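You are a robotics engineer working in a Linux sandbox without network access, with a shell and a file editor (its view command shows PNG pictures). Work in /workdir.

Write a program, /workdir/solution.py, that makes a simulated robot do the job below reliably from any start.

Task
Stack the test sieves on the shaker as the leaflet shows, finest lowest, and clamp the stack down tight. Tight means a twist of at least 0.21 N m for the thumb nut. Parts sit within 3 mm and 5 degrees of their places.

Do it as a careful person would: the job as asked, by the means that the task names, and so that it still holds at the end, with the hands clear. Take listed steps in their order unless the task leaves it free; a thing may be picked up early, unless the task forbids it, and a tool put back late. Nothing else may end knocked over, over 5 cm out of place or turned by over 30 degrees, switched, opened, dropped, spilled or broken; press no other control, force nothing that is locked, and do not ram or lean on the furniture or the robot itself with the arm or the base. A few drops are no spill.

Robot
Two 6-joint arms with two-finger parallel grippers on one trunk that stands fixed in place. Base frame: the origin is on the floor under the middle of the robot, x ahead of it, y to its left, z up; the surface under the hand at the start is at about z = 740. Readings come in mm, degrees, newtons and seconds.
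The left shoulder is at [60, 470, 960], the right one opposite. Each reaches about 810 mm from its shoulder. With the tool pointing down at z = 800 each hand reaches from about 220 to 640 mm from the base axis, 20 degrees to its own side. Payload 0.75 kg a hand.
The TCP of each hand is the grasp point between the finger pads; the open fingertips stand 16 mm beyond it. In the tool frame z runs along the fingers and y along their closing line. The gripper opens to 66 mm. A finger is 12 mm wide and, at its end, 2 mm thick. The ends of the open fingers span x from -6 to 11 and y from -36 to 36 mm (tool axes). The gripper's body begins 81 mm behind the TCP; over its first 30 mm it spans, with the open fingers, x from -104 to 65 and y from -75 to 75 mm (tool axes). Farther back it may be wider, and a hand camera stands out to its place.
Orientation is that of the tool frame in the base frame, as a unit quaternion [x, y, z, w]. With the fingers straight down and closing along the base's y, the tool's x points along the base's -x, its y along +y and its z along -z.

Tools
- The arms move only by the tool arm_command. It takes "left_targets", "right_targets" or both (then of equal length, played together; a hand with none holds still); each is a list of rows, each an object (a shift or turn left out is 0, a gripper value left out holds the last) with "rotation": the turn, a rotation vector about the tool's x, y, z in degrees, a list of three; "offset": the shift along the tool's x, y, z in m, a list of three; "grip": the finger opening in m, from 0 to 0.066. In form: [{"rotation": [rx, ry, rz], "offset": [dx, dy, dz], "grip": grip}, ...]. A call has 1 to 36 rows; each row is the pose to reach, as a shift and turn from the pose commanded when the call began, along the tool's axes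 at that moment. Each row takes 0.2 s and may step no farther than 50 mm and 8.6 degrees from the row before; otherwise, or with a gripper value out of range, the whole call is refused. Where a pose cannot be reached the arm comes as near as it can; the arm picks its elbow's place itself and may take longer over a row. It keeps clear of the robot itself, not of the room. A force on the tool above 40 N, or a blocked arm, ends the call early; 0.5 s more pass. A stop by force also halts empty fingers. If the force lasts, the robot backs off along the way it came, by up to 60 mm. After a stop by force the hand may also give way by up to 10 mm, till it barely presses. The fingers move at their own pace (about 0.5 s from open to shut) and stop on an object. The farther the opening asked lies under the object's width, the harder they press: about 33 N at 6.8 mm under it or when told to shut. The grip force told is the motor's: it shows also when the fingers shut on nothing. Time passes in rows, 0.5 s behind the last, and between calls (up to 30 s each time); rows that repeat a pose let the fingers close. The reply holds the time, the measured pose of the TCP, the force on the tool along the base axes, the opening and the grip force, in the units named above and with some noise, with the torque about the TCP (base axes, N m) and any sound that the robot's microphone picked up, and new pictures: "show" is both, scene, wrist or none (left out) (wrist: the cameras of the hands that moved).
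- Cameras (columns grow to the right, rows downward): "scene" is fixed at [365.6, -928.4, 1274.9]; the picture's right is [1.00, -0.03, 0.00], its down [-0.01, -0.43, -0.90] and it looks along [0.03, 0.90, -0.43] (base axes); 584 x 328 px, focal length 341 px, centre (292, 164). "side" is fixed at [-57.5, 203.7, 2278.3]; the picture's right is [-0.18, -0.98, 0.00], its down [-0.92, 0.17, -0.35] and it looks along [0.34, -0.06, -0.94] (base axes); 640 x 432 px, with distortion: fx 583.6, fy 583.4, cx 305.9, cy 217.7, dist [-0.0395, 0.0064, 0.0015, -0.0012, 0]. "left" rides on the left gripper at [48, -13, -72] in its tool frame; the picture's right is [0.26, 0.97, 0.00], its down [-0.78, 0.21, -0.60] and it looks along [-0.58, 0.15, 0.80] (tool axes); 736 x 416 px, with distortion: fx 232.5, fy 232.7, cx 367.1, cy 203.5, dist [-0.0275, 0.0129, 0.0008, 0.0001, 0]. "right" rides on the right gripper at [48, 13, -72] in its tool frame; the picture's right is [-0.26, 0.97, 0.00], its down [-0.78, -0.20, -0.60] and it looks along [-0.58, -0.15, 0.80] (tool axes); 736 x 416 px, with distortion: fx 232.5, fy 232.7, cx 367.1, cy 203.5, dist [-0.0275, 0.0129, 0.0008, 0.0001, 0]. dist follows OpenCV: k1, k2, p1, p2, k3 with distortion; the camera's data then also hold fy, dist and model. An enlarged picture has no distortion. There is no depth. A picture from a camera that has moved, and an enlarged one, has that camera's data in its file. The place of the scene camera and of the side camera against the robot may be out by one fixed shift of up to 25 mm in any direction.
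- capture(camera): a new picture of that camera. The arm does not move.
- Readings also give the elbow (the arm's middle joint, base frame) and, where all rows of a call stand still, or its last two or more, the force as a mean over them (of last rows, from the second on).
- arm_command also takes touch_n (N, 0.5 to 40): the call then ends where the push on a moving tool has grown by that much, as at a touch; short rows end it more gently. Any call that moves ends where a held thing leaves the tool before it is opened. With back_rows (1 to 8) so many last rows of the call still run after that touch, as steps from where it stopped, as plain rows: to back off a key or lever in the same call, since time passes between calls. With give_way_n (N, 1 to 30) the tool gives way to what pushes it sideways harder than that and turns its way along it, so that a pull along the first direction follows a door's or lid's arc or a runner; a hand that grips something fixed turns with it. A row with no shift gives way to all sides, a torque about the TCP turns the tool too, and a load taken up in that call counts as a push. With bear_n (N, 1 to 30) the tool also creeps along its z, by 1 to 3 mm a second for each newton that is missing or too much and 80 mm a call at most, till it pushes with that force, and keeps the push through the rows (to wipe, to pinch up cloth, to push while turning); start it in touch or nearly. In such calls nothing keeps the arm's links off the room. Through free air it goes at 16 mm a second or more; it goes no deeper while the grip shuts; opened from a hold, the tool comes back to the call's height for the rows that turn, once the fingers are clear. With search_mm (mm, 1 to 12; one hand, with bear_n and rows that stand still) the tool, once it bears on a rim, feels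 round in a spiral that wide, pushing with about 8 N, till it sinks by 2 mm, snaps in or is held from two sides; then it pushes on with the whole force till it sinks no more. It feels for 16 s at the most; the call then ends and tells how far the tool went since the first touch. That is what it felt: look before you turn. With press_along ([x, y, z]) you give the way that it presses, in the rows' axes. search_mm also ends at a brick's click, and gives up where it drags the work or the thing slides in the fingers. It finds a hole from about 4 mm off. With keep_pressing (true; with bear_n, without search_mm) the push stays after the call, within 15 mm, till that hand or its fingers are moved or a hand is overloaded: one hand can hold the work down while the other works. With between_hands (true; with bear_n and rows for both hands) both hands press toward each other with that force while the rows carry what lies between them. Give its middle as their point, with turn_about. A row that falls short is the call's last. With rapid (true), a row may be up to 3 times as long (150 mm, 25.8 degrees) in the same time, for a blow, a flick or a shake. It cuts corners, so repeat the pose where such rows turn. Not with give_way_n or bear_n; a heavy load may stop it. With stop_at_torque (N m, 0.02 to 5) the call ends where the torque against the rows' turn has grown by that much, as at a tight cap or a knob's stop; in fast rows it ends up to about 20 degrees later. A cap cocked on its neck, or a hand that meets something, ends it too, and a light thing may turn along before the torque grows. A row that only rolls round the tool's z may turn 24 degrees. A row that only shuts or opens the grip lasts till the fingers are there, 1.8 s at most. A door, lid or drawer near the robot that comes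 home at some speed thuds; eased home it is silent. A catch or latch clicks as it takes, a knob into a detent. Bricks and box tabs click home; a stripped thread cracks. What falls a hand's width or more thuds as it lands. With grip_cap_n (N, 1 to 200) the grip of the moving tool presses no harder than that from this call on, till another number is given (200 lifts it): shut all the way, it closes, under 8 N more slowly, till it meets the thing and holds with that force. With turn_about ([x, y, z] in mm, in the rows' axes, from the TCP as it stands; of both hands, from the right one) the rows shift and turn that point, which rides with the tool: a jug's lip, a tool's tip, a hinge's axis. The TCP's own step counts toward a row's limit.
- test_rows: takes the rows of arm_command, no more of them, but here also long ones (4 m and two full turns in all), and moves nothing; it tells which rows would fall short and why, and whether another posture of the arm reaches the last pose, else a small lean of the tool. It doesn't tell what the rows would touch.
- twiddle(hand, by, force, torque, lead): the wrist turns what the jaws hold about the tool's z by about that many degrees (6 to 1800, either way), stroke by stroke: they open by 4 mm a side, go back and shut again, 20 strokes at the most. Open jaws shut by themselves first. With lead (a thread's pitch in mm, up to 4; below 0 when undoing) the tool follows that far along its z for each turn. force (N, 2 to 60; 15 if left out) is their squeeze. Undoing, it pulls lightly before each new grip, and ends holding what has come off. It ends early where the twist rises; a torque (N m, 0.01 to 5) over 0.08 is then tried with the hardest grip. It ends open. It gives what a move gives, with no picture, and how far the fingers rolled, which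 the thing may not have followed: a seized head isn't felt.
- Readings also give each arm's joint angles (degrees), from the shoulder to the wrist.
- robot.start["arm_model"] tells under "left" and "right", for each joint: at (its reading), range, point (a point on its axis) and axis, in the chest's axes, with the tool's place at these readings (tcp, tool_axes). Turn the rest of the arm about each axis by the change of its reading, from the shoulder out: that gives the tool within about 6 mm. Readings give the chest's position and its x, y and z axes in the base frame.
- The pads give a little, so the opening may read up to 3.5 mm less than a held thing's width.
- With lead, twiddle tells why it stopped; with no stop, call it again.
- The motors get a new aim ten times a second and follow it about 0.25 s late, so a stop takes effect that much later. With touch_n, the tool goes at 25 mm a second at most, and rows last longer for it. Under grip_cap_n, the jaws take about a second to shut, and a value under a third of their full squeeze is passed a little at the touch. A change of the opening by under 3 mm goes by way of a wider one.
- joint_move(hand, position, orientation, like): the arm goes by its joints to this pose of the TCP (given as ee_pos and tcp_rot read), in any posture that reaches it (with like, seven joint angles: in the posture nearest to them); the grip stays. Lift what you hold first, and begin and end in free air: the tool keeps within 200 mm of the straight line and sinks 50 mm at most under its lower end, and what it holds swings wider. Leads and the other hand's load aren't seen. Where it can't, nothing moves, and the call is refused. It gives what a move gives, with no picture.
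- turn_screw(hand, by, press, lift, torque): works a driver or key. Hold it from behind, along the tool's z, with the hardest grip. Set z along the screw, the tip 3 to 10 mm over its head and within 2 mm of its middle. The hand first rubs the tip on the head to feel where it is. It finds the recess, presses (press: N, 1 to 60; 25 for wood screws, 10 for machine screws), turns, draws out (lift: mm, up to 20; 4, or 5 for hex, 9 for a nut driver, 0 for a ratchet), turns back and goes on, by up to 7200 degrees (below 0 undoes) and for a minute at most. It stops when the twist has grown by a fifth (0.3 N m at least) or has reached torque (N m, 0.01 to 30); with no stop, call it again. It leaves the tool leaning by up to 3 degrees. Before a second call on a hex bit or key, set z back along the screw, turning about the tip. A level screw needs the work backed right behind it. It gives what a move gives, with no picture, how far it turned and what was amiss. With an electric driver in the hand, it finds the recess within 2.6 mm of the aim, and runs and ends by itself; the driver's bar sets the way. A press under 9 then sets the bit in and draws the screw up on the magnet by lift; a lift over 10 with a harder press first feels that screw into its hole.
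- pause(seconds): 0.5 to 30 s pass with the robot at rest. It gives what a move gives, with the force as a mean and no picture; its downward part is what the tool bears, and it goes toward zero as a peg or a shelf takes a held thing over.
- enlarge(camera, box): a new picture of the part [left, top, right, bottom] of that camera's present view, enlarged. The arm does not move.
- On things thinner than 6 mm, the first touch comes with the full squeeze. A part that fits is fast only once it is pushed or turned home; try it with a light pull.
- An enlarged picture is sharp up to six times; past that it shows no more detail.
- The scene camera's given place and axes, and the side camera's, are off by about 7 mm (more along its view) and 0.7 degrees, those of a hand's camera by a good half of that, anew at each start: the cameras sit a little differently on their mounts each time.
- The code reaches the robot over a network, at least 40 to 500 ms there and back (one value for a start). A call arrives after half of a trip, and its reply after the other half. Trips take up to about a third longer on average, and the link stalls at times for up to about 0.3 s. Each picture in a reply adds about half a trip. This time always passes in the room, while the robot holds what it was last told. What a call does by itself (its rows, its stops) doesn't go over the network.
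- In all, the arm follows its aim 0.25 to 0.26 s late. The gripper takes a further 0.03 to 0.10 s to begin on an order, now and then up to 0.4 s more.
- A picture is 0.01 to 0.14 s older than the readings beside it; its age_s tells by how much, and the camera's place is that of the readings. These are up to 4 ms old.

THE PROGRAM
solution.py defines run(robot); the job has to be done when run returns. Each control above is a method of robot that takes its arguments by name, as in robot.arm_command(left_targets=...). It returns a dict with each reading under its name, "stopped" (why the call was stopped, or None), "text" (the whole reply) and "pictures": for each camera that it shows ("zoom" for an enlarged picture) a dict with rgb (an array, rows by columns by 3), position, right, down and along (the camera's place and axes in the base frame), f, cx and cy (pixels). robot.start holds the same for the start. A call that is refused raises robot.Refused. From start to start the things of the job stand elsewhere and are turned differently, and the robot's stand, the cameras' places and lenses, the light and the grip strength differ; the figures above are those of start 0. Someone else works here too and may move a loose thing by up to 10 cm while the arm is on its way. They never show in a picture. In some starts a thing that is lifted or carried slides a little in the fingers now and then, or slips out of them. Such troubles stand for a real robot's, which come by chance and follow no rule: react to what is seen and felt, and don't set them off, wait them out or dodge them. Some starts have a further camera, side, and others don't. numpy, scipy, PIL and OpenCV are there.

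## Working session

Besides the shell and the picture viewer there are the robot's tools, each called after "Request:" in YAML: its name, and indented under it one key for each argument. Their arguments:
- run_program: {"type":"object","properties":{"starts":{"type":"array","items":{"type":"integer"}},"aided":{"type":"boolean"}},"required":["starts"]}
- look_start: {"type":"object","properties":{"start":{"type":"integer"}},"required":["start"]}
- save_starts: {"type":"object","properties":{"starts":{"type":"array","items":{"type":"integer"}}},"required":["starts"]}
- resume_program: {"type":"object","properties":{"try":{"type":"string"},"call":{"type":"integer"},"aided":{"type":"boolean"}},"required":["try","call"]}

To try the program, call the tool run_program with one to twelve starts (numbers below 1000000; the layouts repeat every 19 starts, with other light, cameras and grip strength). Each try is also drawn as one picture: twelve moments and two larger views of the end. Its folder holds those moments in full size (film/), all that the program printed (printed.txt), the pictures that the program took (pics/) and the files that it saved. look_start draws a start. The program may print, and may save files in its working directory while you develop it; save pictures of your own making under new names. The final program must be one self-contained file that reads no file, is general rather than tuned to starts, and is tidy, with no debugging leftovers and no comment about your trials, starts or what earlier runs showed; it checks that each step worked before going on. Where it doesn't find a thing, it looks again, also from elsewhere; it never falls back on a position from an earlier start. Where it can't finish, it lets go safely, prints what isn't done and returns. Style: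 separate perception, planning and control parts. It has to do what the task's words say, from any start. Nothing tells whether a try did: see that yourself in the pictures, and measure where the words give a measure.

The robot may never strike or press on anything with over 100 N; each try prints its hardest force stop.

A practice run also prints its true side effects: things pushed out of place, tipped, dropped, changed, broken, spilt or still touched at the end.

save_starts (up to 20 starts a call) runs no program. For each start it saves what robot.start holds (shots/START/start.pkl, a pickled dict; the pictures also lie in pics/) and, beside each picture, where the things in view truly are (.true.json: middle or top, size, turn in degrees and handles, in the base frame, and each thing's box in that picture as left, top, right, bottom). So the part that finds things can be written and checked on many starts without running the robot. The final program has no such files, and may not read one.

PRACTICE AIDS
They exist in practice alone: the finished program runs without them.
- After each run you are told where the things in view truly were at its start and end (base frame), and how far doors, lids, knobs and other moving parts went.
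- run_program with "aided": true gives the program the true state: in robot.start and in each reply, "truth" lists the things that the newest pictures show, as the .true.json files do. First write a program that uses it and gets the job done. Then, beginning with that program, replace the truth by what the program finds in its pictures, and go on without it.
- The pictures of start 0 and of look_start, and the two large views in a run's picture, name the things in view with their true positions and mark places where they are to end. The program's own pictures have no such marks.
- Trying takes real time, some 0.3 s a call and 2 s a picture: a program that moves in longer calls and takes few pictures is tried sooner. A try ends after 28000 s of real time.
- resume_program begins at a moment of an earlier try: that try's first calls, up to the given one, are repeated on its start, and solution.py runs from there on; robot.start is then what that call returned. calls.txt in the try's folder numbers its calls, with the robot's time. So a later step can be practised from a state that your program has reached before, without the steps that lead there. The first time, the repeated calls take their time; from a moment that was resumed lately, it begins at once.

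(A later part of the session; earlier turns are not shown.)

Request:
run_program:
  starts: [3002,3011,3012,3013,3014,3015,3016,3017,3018,3019,3020]

```text
start 3002: the program ran to its end; ended at 1187 s after 685 calls; force stops 0; side effects: none; picture: runs/056_start3002/film.png
truly, at the start (base frame, mm): catch pan middle [408.0, 396.0, 752.0], turned 129.0 degrees; test sieve middle [492.0, -106.0, 752.0], turned -23.0 degrees; test sieve middle [334.0, 263.0, 752.0], turned -137.0 degrees; test sieve middle [560.0, -237.0, 752.0], turned 145.0 degrees; test sieve middle [585.0, 254.0, 752.0], turned -15.0 degrees; test sieve middle [380.0, -232.0, 752.0], turned 4.0 degrees; test sieve middle [461.0, 272.0, 752.0], turned -30.0 degrees; test sieve middle [341.0, 77.0, 752.0], turned -62.0 degrees; sieve cover middle [551.0, 438.0, 753.0], turned 21.0 degrees; clamp yoke middle [444.0, -386.0, 747.0], turned 144.0 degrees; thumb nut middle [621.0, 71.0, 749.0], turned -150.0 degrees; thumb nut middle [302.0, -266.0, 749.0], turned -118.0 degrees
truly, at the end (base frame, mm): catch pan middle [491.0, 90.0, 798.0], turned 25.0 degrees; test sieve middle [491.0, 90.0, 816.0], turned -90.0 degrees; test sieve middle [492.0, 89.0, 834.0], turned 91.0 degrees; test sieve middle [491.0, 90.0, 852.0], turned 91.0 degrees; test sieve middle [491.0, 90.0, 870.0], turned 89.0 degrees; test sieve middle [490.0, 90.0, 887.0], turned 92.0 degrees; test sieve middle [491.0, 90.0, 905.0], turned 92.0 degrees; test sieve middle [491.0, 91.0, 923.0], turned -92.0 degrees; sieve cover middle [492.0, 91.0, 943.0], turned -9.0 degrees; clamp yoke middle [490.0, 89.0, 965.0], turned -90.0 degrees; thumb nut middle [490.0, 168.0, 981.0], turned -158.0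 degrees; thumb nut middle [490.0, 12.0, 981.0], turned 174.0 degrees
The sieves are stacked and clamped; the nuts bore 0.44 and 0.43 N m.

start 3011: the program ran to its end; ended at 1148 s after 758 calls; force stops 0; side effects: none; picture: runs/056_start3011/film.png
truly, at the start (base frame, mm): catch pan middle [491.0, 422.0, 752.0], turned 12.0 degrees; test sieve middle [412.0, -94.0, 752.0], turned -10.0 degrees; test sieve middle [335.0, 219.0, 752.0], turned 173.0 degrees; test sieve middle [513.0, -415.0, 752.0], turned -51.0 degrees; test sieve middle [521.0, 299.0, 752.0], turned 34.0 degrees; test sieve middle [630.0, -256.0, 752.0], turned -102.0 degrees; test sieve middle [359.0, 406.0, 752.0], turned -151.0 degrees; test sieve middle [597.0, -88.0, 752.0], turned -9.0 degrees; sieve cover middle [535.0, 567.0, 753.0], turned 93.0 degrees; clamp yoke middle [340.0, -369.0, 747.0], turned 65.0 degrees; thumb nut middle [340.0, 14.0, 749.0], turned -59.0 degrees; thumb nut middle [311.0, 134.0, 749.0], turned -84.0 degrees
truly, at the end (base frame, mm): catch pan middle [490.0, 90.0, 798.0], turned -62.0 degrees; test sieve middle [490.0, 90.0, 816.0], turned 91.0 degrees; test sieve middle [490.0, 90.0, 834.0], turned 90.0 degrees; test sieve middle [490.0, 89.0, 852.0], turned 91.0 degrees; test sieve middle [489.0, 89.0, 870.0], turned -92.0 degrees; test sieve middle [489.0, 89.0, 887.0], turned 88.0 degrees; test sieve middle [489.0, 90.0, 905.0], turned 88.0 degrees; test sieve middle [490.0, 90.0, 923.0], turned 90.0 degrees; sieve cover middle [490.0, 91.0, 943.0], turned 48.0 degrees; clamp yoke middle [490.0, 90.0, 965.0], turned 90.0 degrees; thumb nut middle [490.0, 12.0, 981.0], turned -112.0 degrees; thumb nut middle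 [490.0, 168.0, 981.0], turned -71.0 degrees
Trying again: the left arm stopped: stopped in row 9 (left hand): the held thing left the tool; the commanded pose is now the measured one.
The sieves are stacked and clamped; the nuts bore 0.44 and 0.57 N m.

start 3012: the program ran to its end; ended at 1172 s after 726 calls; force stops 0; side effects: none; picture: runs/056_start3012/film.png
truly, at the start (base frame, mm): catch pan middle [644.0, 410.0, 752.0], turned 136.0 degrees; test sieve middle [450.0, -28.0, 752.0], turned 115.0 degrees; test sieve middle [409.0, 328.0, 752.0], turned -160.0 degrees; test sieve middle [703.0, -299.0, 752.0], turned 156.0 degrees; test sieve middle [523.0, 417.0, 752.0], turned -179.0 degrees; test sieve middle [421.0, -162.0, 752.0], turned -101.0 degrees; test sieve middle [480.0, 529.0, 752.0], turned -164.0 degrees; test sieve middle [607.0, -106.0, 752.0], turned -157.0 degrees; sieve cover middle [635.0, 580.0, 753.0], turned 161.0 degrees; clamp yoke middle [519.0, -386.0, 747.0], turned -23.0 degrees; thumb nut middle [480.0, 171.0, 749.0], turned -104.0 degrees; thumb nut middle [437.0, 110.0, 749.0], turned 9.0 degrees
truly, at the end (base frame, mm): catch pan middle [590.0, 140.0, 798.0], turned 89.0 degrees; test sieve middle [591.0, 140.0, 816.0], turned 88.0 degrees; test sieve middle [590.0, 139.0, 834.0], turned -89.0 degrees; test sieve middle [591.0, 139.0, 852.0], turned 89.0 degrees; test sieve middle [591.0, 140.0, 870.0], turned 91.0 degrees; test sieve middle [590.0, 139.0, 887.0], turned -89.0 degrees; test sieve middle [590.0, 139.0, 905.0], turned 90.0 degrees; test sieve middle [590.0, 139.0, 923.0], turned 90.0 degrees; sieve cover middle [590.0, 139.0, 943.0], turned 117.0 degrees; clamp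 yoke middle [590.0, 140.0, 965.0], turned -90.0 degrees; thumb nut middle [590.0, 218.0, 981.0], turned -160.0 degrees; thumb nut middle [590.0, 62.0, 981.0], turned -46.0 degrees
The sieves are stacked and clamped; the nuts bore 0.56 and 0.46 N m.

start 3013: the program ran to its end; ended at 1206 s after 684 calls; force stops 0; side effects: none; picture: runs/056_start3013/film.png
truly, at the start (base frame, mm): catch pan middle [441.0, 242.0, 752.0], turned 120.0 degrees; test sieve middle [335.0, 20.0, 752.0], turned 120.0 degrees; test sieve middle [316.0, 144.0, 752.0], turned -70.0 degrees; test sieve middle [591.0, -203.0, 752.0], turned -89.0 degrees; test sieve middle [567.0, 234.0, 752.0], turned -133.0 degrees; test sieve middle [471.0, -446.0, 752.0], turned 137.0 degrees; test sieve middle [336.0, 383.0, 752.0], turned 161.0 degrees; test sieve middle [338.0, -166.0, 752.0], turned 126.0 degrees; sieve cover middle [462.0, 436.0, 753.0], turned 137.0 degrees; clamp yoke middle [412.0, -351.0, 747.0], turned 7.0 degrees; thumb nut middle [644.0, 54.0, 749.0], turned -15.0 degrees; thumb nut middle [545.0, -114.0, 749.0], turned 131.0 degrees
truly, at the end (base frame, mm): catch pan middle [489.0, 40.0, 798.0], turned -105.0 degrees; test sieve middle [490.0, 40.0, 816.0], turned 90.0 degrees; test sieve middle [490.0, 40.0, 834.0], turned 89.0 degrees; test sieve middle [489.0, 41.0, 852.0], turned -91.0 degrees; test sieve middle [489.0, 40.0, 870.0], turned -92.0 degrees; test sieve middle [489.0, 40.0, 887.0], turned -90.0 degrees; test sieve middle [490.0, 40.0, 905.0], turned -92.0 degrees; test sieve middle [489.0, 40.0, 923.0], turned 90.0 degrees; sieve cover middle [489.0, 40.0, 943.0], turned 31.0 degrees; clamp yoke middle [490.0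, 41.0, 965.0], turned 90.0 degrees; thumb nut middle [490.0, 118.0, 981.0], turned -44.0 degrees; thumb nut middle [490.0, -38.0, 981.0], turned 81.0 degrees
Trying again: the yellow is not where it was.
The sieves are stacked and clamped; the nuts bore 0.43 and 0.34 N m.

start 3014: the program ran to its end; ended at 1193 s after 709 calls; force stops 0; side effects: none; picture: runs/056_start3014/film.png
truly, at the start (base frame, mm): catch pan middle [474.0, 327.0, 752.0], turned 108.0 degrees; test sieve middle [436.0, -224.0, 752.0], turned -72.0 degrees; test sieve middle [330.0, 105.0, 752.0], turned 155.0 degrees; test sieve middle [666.0, -180.0, 752.0], turned -46.0 degrees; test sieve middle [485.0, 206.0, 752.0], turned 44.0 degrees; test sieve middle [322.0, -303.0, 752.0], turned -12.0 degrees; test sieve middle [353.0, 386.0, 752.0], turned 78.0 degrees; test sieve middle [536.0, -105.0, 752.0], turned 73.0 degrees; sieve cover middle [449.0, 504.0, 753.0], turned 156.0 degrees; clamp yoke middle [465.0, -448.0, 747.0], turned 125.0 degrees; thumb nut middle [594.0, 59.0, 749.0], turned -164.0 degrees; thumb nut middle [406.0, -129.0, 749.0], turned 145.0 degrees
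truly, at the end (base frame, mm): catch pan middle [490.0, 39.0, 798.0], turned -142.0 degrees; test sieve middle [491.0, 39.0, 816.0], turned 90.0 degrees; test sieve middle [491.0, 38.0, 834.0], turned -91.0 degrees; test sieve middle [491.0, 39.0, 852.0], turned -89.0 degrees; test sieve middle [491.0, 39.0, 870.0], turned 89.0 degrees; test sieve middle [491.0, 39.0, 887.0], turned -89.0 degrees; test sieve middle [490.0, 39.0, 905.0], turned 89.0 degrees; test sieve middle [490.0, 39.0, 923.0], turned 90.0 degrees; sieve cover middle [491.0, 39.0, 943.0], turned 36.0 degrees; clamp yoke middle [490.0, 39.0, 965.0], turned -90.0 degrees; thumb nut middle [490.0, 118.0, 981.0], turned -161.0 degrees; thumb nut middle [490.0, -38.0, 981.0], turned 76.0 degrees
The sieves are stacked and clamped; the nuts bore 0.46 and 0.48 N m.

start 3015: the program ran to its end; ended at 1304 s after 724 calls; force stops 0; side effects: none; picture: runs/056_start3015/film.png
truly, at the start (base frame, mm): catch pan middle [552.0, 404.0, 752.0], turned 80.0 degrees; test sieve middle [420.0, -133.0, 752.0], turned -69.0 degrees; test sieve middle [381.0, 109.0, 752.0], turned -68.0 degrees; test sieve middle [626.0, -301.0, 752.0], turned 4.0 degrees; test sieve middle [626.0, 210.0, 752.0], turned 103.0 degrees; test sieve middle [465.0, -261.0, 752.0], turned -82.0 degrees; test sieve middle [354.0, 283.0, 752.0], turned 7.0 degrees; test sieve middle [720.0, -169.0, 752.0], turned -128.0 degrees; sieve cover middle [416.0, 455.0, 753.0], turned 93.0 degrees; clamp yoke middle [391.0, -442.0, 747.0], turned -97.0 degrees; thumb nut middle [527.0, 292.0, 749.0], turned 180.0 degrees; thumb nut middle [362.0, -47.0, 749.0], turned -100.0 degrees
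truly, at the end (base frame, mm): catch pan middle [540.0, 41.0, 798.0], turned -11.0 degrees; test sieve middle [541.0, 40.0, 816.0], turned -88.0 degrees; test sieve middle [541.0, 41.0, 834.0], turned -91.0 degrees; test sieve middle [542.0, 40.0, 852.0], turned 88.0 degrees; test sieve middle [542.0, 39.0, 870.0], turned 88.0 degrees; test sieve middle [542.0, 39.0, 887.0], turned -90.0 degrees; test sieve middle [541.0, 39.0, 905.0], turned 91.0 degrees; test sieve middle [541.0, 39.0, 923.0], turned -90.0 degrees; sieve cover middle [542.0, 40.0, 943.0], turned 93.0 degrees; clamp yoke middle [541.0, 39.0, 965.0], turned 90.0 degrees; thumb nut middle [540.0, 118.0, 981.0], turned 169.0 degrees; thumb nut middle [540.0, -38.0, 981.0], turned -94.0 degrees
The sieves are stacked and clamped; the nuts bore 0.44 and 0.44 N m.

start 3016: the program ran to its end; ended at 1403 s after 728 calls; force stops 0; side effects: none; picture: runs/056_start3016/film.png
truly, at the start (base frame, mm): catch pan middle [480.0, 534.0, 752.0], turned 91.0 degrees; test sieve middle [444.0, -18.0, 752.0], turned -98.0 degrees; test sieve middle [375.0, 203.0, 752.0], turned 171.0 degrees; test sieve middle [614.0, -85.0, 752.0], turned -81.0 degrees; test sieve middle [602.0, 431.0, 752.0], turned -158.0 degrees; test sieve middle [486.0, -149.0, 752.0], turned 125.0 degrees; test sieve middle [368.0, 539.0, 752.0], turned 21.0 degrees; test sieve middle [678.0, 84.0, 752.0], turned -11.0 degrees; sieve cover middle [596.0, 640.0, 753.0], turned 30.0 degrees; clamp yoke middle [464.0, -265.0, 747.0], turned 13.0 degrees; thumb nut middle [408.0, 90.0, 749.0], turned 112.0 degrees; thumb nut middle [443.0, 347.0, 749.0], turned -160.0 degrees
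truly, at the end (base frame, mm): catch pan middle [540.0, 190.0, 798.0], turned 1.0 degrees; test sieve middle [539.0, 190.0, 816.0], turned -89.0 degrees; test sieve middle [538.0, 190.0, 834.0], turned 90.0 degrees; test sieve middle [538.0, 190.0, 852.0], turned 91.0 degrees; test sieve middle [537.0, 190.0, 870.0], turned 92.0 degrees; test sieve middle [537.0, 190.0, 887.0], turned 90.0 degrees; test sieve middle [538.0, 190.0, 905.0], turned -89.0 degrees; test sieve middle [539.0, 190.0, 923.0], turned -90.0 degrees; sieve cover middle [539.0, 190.0, 943.0], turned -31.0 degrees; clamp yoke middle [540.0, 191.0, 965.0], turned 89.0 degrees; thumb nut middle [540.0, 112.0, 981.0], turned 61.0 degrees; thumb nut middle [540.0, 268.0, 981.0], turned -166.0 degrees
Trying again: the purple is not where it was.
The sieves are stacked and clamped; the nuts bore 0.36 and 0.43 N m.

start 3017: the program ran to its end; ended at 1498 s after 809 calls; force stops 0; side effects: none; picture: runs/056_start3017/film.png
truly, at the start (base frame, mm): catch pan middle [598.0, 448.0, 752.0], turned -92.0 degrees; test sieve middle [382.0, 156.0, 752.0], turned 10.0 degrees; test sieve middle [391.0, 22.0, 752.0], turned -29.0 degrees; test sieve middle [458.0, -104.0, 752.0], turned -110.0 degrees; test sieve middle [666.0, 270.0, 752.0], turned -115.0 degrees; test sieve middle [387.0, -219.0, 752.0], turned 165.0 degrees; test sieve middle [449.0, 394.0, 752.0], turned -96.0 degrees; test sieve middle [644.0, -52.0, 752.0], turned 83.0 degrees; sieve cover middle [432.0, 520.0, 753.0], turned 168.0 degrees; clamp yoke middle [559.0, -302.0, 747.0], turned -179.0 degrees; thumb nut middle [351.0, 280.0, 749.0], turned -171.0 degrees; thumb nut middle [531.0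, 289.0, 749.0], turned 178.0 degrees
truly, at the end (base frame, mm): catch pan middle [540.0, 90.0, 798.0], turned -2.0 degrees; test sieve middle [540.0, 89.0, 816.0], turned 87.0 degrees; test sieve middle [539.0, 89.0, 834.0], turned -92.0 degrees; test sieve middle [540.0, 90.0, 852.0], turned -89.0 degrees; test sieve middle [540.0, 90.0, 870.0], turned -90.0 degrees; test sieve middle [540.0, 90.0, 887.0], turned 88.0 degrees; test sieve middle [539.0, 90.0, 905.0], turned -91.0 degrees; test sieve middle [539.0, 91.0, 923.0], turned 89.0 degrees; sieve cover middle [539.0, 90.0, 943.0], turned 48.0 degrees; clamp yoke middle [540.0, 91.0, 965.0], turned -90.0 degrees; thumb nut middle [540.0, 12.0, 981.0], turned 96.0 degrees; thumb nut middle [540.0, 168.0, 981.0], turned 118.0 degrees
Trying again: the orange does not reach its place as it lies in the fingers.
Trying again: the orange is not where it was.
The sieves are stacked and clamped; the nuts bore 0.43 and 0.43 N m.

start 3018: the program ran to its end; ended at 1075 s after 697 calls; force stops 0; side effects: none; picture: runs/056_start3018/film.png
truly, at the start (base frame, mm): catch pan middle [526.0, 218.0, 752.0], turned -141.0 degrees; test sieve middle [425.0, -151.0, 752.0], turned -128.0 degrees; test sieve middle [351.0, 199.0, 752.0], turned 80.0 degrees; test sieve middle [488.0, -268.0, 752.0], turned -101.0 degrees; test sieve middle [543.0, 466.0, 752.0], turned 17.0 degrees; test sieve middle [367.0, -290.0, 752.0], turned -83.0 degrees; test sieve middle [328.0, 399.0, 752.0], turned 20.0 degrees; test sieve middle [654.0, -149.0, 752.0], turned 140.0 degrees; sieve cover middle [436.0, 445.0, 753.0], turned 1.0 degrees; clamp yoke middle [595.0, -366.0, 747.0], turned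 97.0 degrees; thumb nut middle [328.0, 71.0, 749.0], turned -153.0 degrees; thumb nut middle [333.0, 12.0, 749.0], turned -30.0 degrees
truly, at the end (base frame, mm): catch pan middle [491.0, 40.0, 798.0], turned -36.0 degrees; test sieve middle [491.0, 40.0, 816.0], turned -89.0 degrees; test sieve middle [490.0, 39.0, 834.0], turned -90.0 degrees; test sieve middle [490.0, 39.0, 852.0], turned -87.0 degrees; test sieve middle [491.0, 39.0, 870.0], turned 91.0 degrees; test sieve middle [491.0, 39.0, 887.0], turned 91.0 degrees; test sieve middle [491.0, 39.0, 905.0], turned 90.0 degrees; test sieve middle [491.0, 40.0, 923.0], turned 90.0 degrees; sieve cover middle [490.0, 40.0, 943.0], turned -74.0 degrees; clamp yoke middle [490.0, 39.0, 965.0], turned 89.0 degrees; thumb nut middle [490.0, 118.0, 981.0], turned -153.0 degrees; thumb nut middle [490.0, -38.0, 981.0], turned -100.0 degrees
Trying again: a pose is out of reach.
Trying again: a pose is out of reach.
The sieves are stacked and clamped; the nuts bore 0.42 and 0.52 N m.

start 3019: the program ran to its end; ended at 1364 s after 870 calls; force stops 0; side effects: none; picture: runs/056_start3019/film.png
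truly, at the start (base frame, mm): catch pan middle [628.0, 411.0, 752.0], turned 117.0 degrees; test sieve middle [462.0, -100.0, 752.0], turned 54.0 degrees; test sieve middle [432.0, 264.0, 752.0], turned 132.0 degrees; test sieve middle [616.0, -191.0, 752.0], turned 90.0 degrees; test sieve middle [586.0, 294.0, 752.0], turned 159.0 degrees; test sieve middle [447.0, -246.0, 752.0], turned -62.0 degrees; test sieve middle [485.0, 427.0, 752.0], turned 9.0 degrees; test sieve middle [667.0, -60.0, 752.0], turned -151.0 degrees; sieve cover middle [555.0, 577.0, 753.0], turned -109.0 degrees; clamp yoke middle [573.0, -353.0, 747.0], turned -171.0 degrees; thumb nut middle [429.0, 165.0, 749.0], turned 20.0 degrees; thumb nut middle [666.0, 78.0, 749.0], turned -79.0 degrees
truly, at the end (base frame, mm): catch pan middle [540.0, 90.0, 798.0], turned 56.0 degrees; test sieve middle [540.0, 90.0, 816.0], turned 91.0 degrees; test sieve middle [540.0, 90.0, 834.0], turned -92.0 degrees; test sieve middle [539.0, 90.0, 852.0], turned -91.0 degrees; test sieve middle [539.0, 91.0, 870.0], turned -90.0 degrees; test sieve middle [538.0, 90.0, 887.0], turned -90.0 degrees; test sieve middle [538.0, 90.0, 905.0], turned -88.0 degrees; test sieve middle [539.0, 89.0, 923.0], turned 91.0 degrees; sieve cover middle [539.0, 89.0, 943.0], turned -124.0 degrees; clamp yoke middle [539.0, 90.0, 965.0], turned -90.0 degrees; thumb nut middle [540.0, 168.0, 981.0], turned -35.0 degrees; thumb nut middle [540.0, 12.0, 981.0], turned -15.0 degrees
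The sieves are stacked and clamped; the nuts bore 0.34 and 0.37 N m.

start 3020: the program ran to its end; ended at 1340 s after 789 calls; force stops 0; side effects: none; picture: runs/056_start3020/film.png
truly, at the start (base frame, mm): catch pan middle [477.0, 316.0, 752.0], turned -119.0 degrees; test sieve middle [393.0, -102.0, 752.0], turned 134.0 degrees; test sieve middle [394.0, 195.0, 752.0], turned -25.0 degrees; test sieve middle [638.0, -221.0, 752.0], turned 57.0 degrees; test sieve middle [629.0, 249.0, 752.0], turned -88.0 degrees; test sieve middle [481.0, -247.0, 752.0], turned -73.0 degrees; test sieve middle [362.0, 388.0, 752.0], turned 96.0 degrees; test sieve middle [517.0, -128.0, 752.0], turned 27.0 degrees; sieve cover middle [524.0, 487.0, 753.0], turned 44.0 degrees; clamp yoke middle [607.0, -403.0, 747.0], turned -179.0 degrees; thumb nut middle [420.0, 5.0, 749.0], turned -109.0 degrees; thumb nut middle [362.0, 41.0, 749.0], turned 159.0 degrees
truly, at the end (base frame, mm): catch pan middle [540.0, 39.0, 798.0], turned -178.0 degrees; test sieve middle [540.0, 39.0, 816.0], turned 90.0 degrees; test sieve middle [540.0, 39.0, 834.0], turned -92.0 degrees; test sieve middle [539.0, 39.0, 852.0], turned 91.0 degrees; test sieve middle [539.0, 39.0, 870.0], turned -90.0 degrees; test sieve middle [539.0, 39.0, 887.0], turned -89.0 degrees; test sieve middle [539.0, 39.0, 905.0], turned -92.0 degrees; test sieve middle [539.0, 40.0, 923.0], turned 90.0 degrees; sieve cover middle [540.0, 39.0, 943.0], turned -61.0 degrees; clamp yoke middle [539.0, 40.0, 965.0], turned 90.0 degrees; thumb nut middle [540.0, -38.0, 981.0], turned -72.0 degrees; thumb nut middle [540.0, 118.0, 981.0], turned 120.0 degrees
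Trying again: the pan is not in the hand.
Trying again: the blue is not where it was.
The sieves are stacked and clamped; the nuts bore 0.35 and 0.33 N m.
```

View /workdir/runs/056_start3016/film.png

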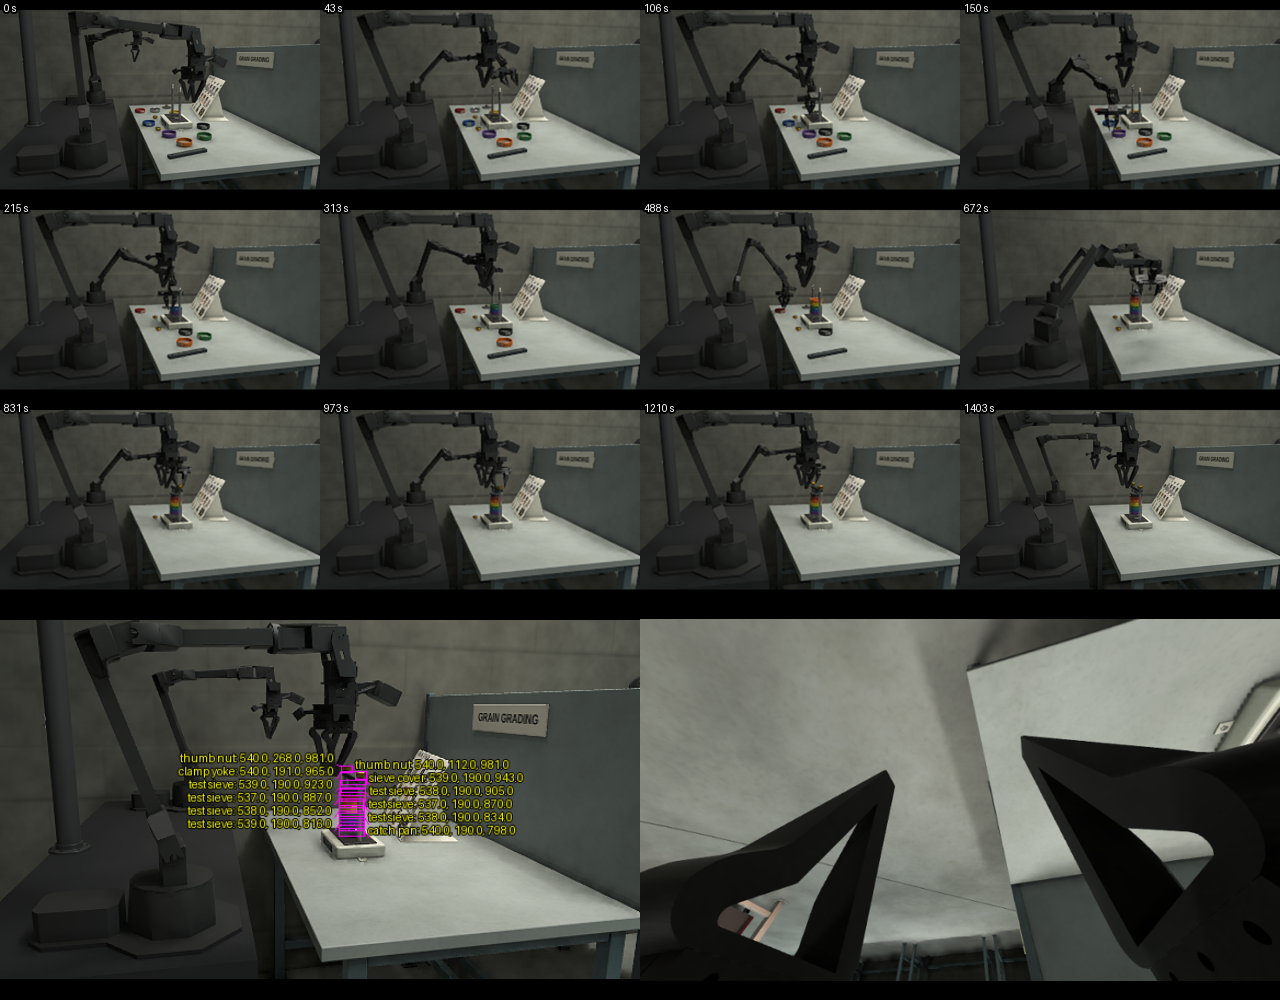

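```bash
cd /workdir; cmp solution.py runs/056_start3020/solution.py && echo "solution.py is the file that ran"; grep -cE "open\(|pickle|truth|import os|import sys" solution.py; tail -5 solution.py
```

```text
solution.py is the file that ran
0
                print(f"The {hand} hand is not clear: {trouble}.")


def run(robot):
    Job(robot).run()
```

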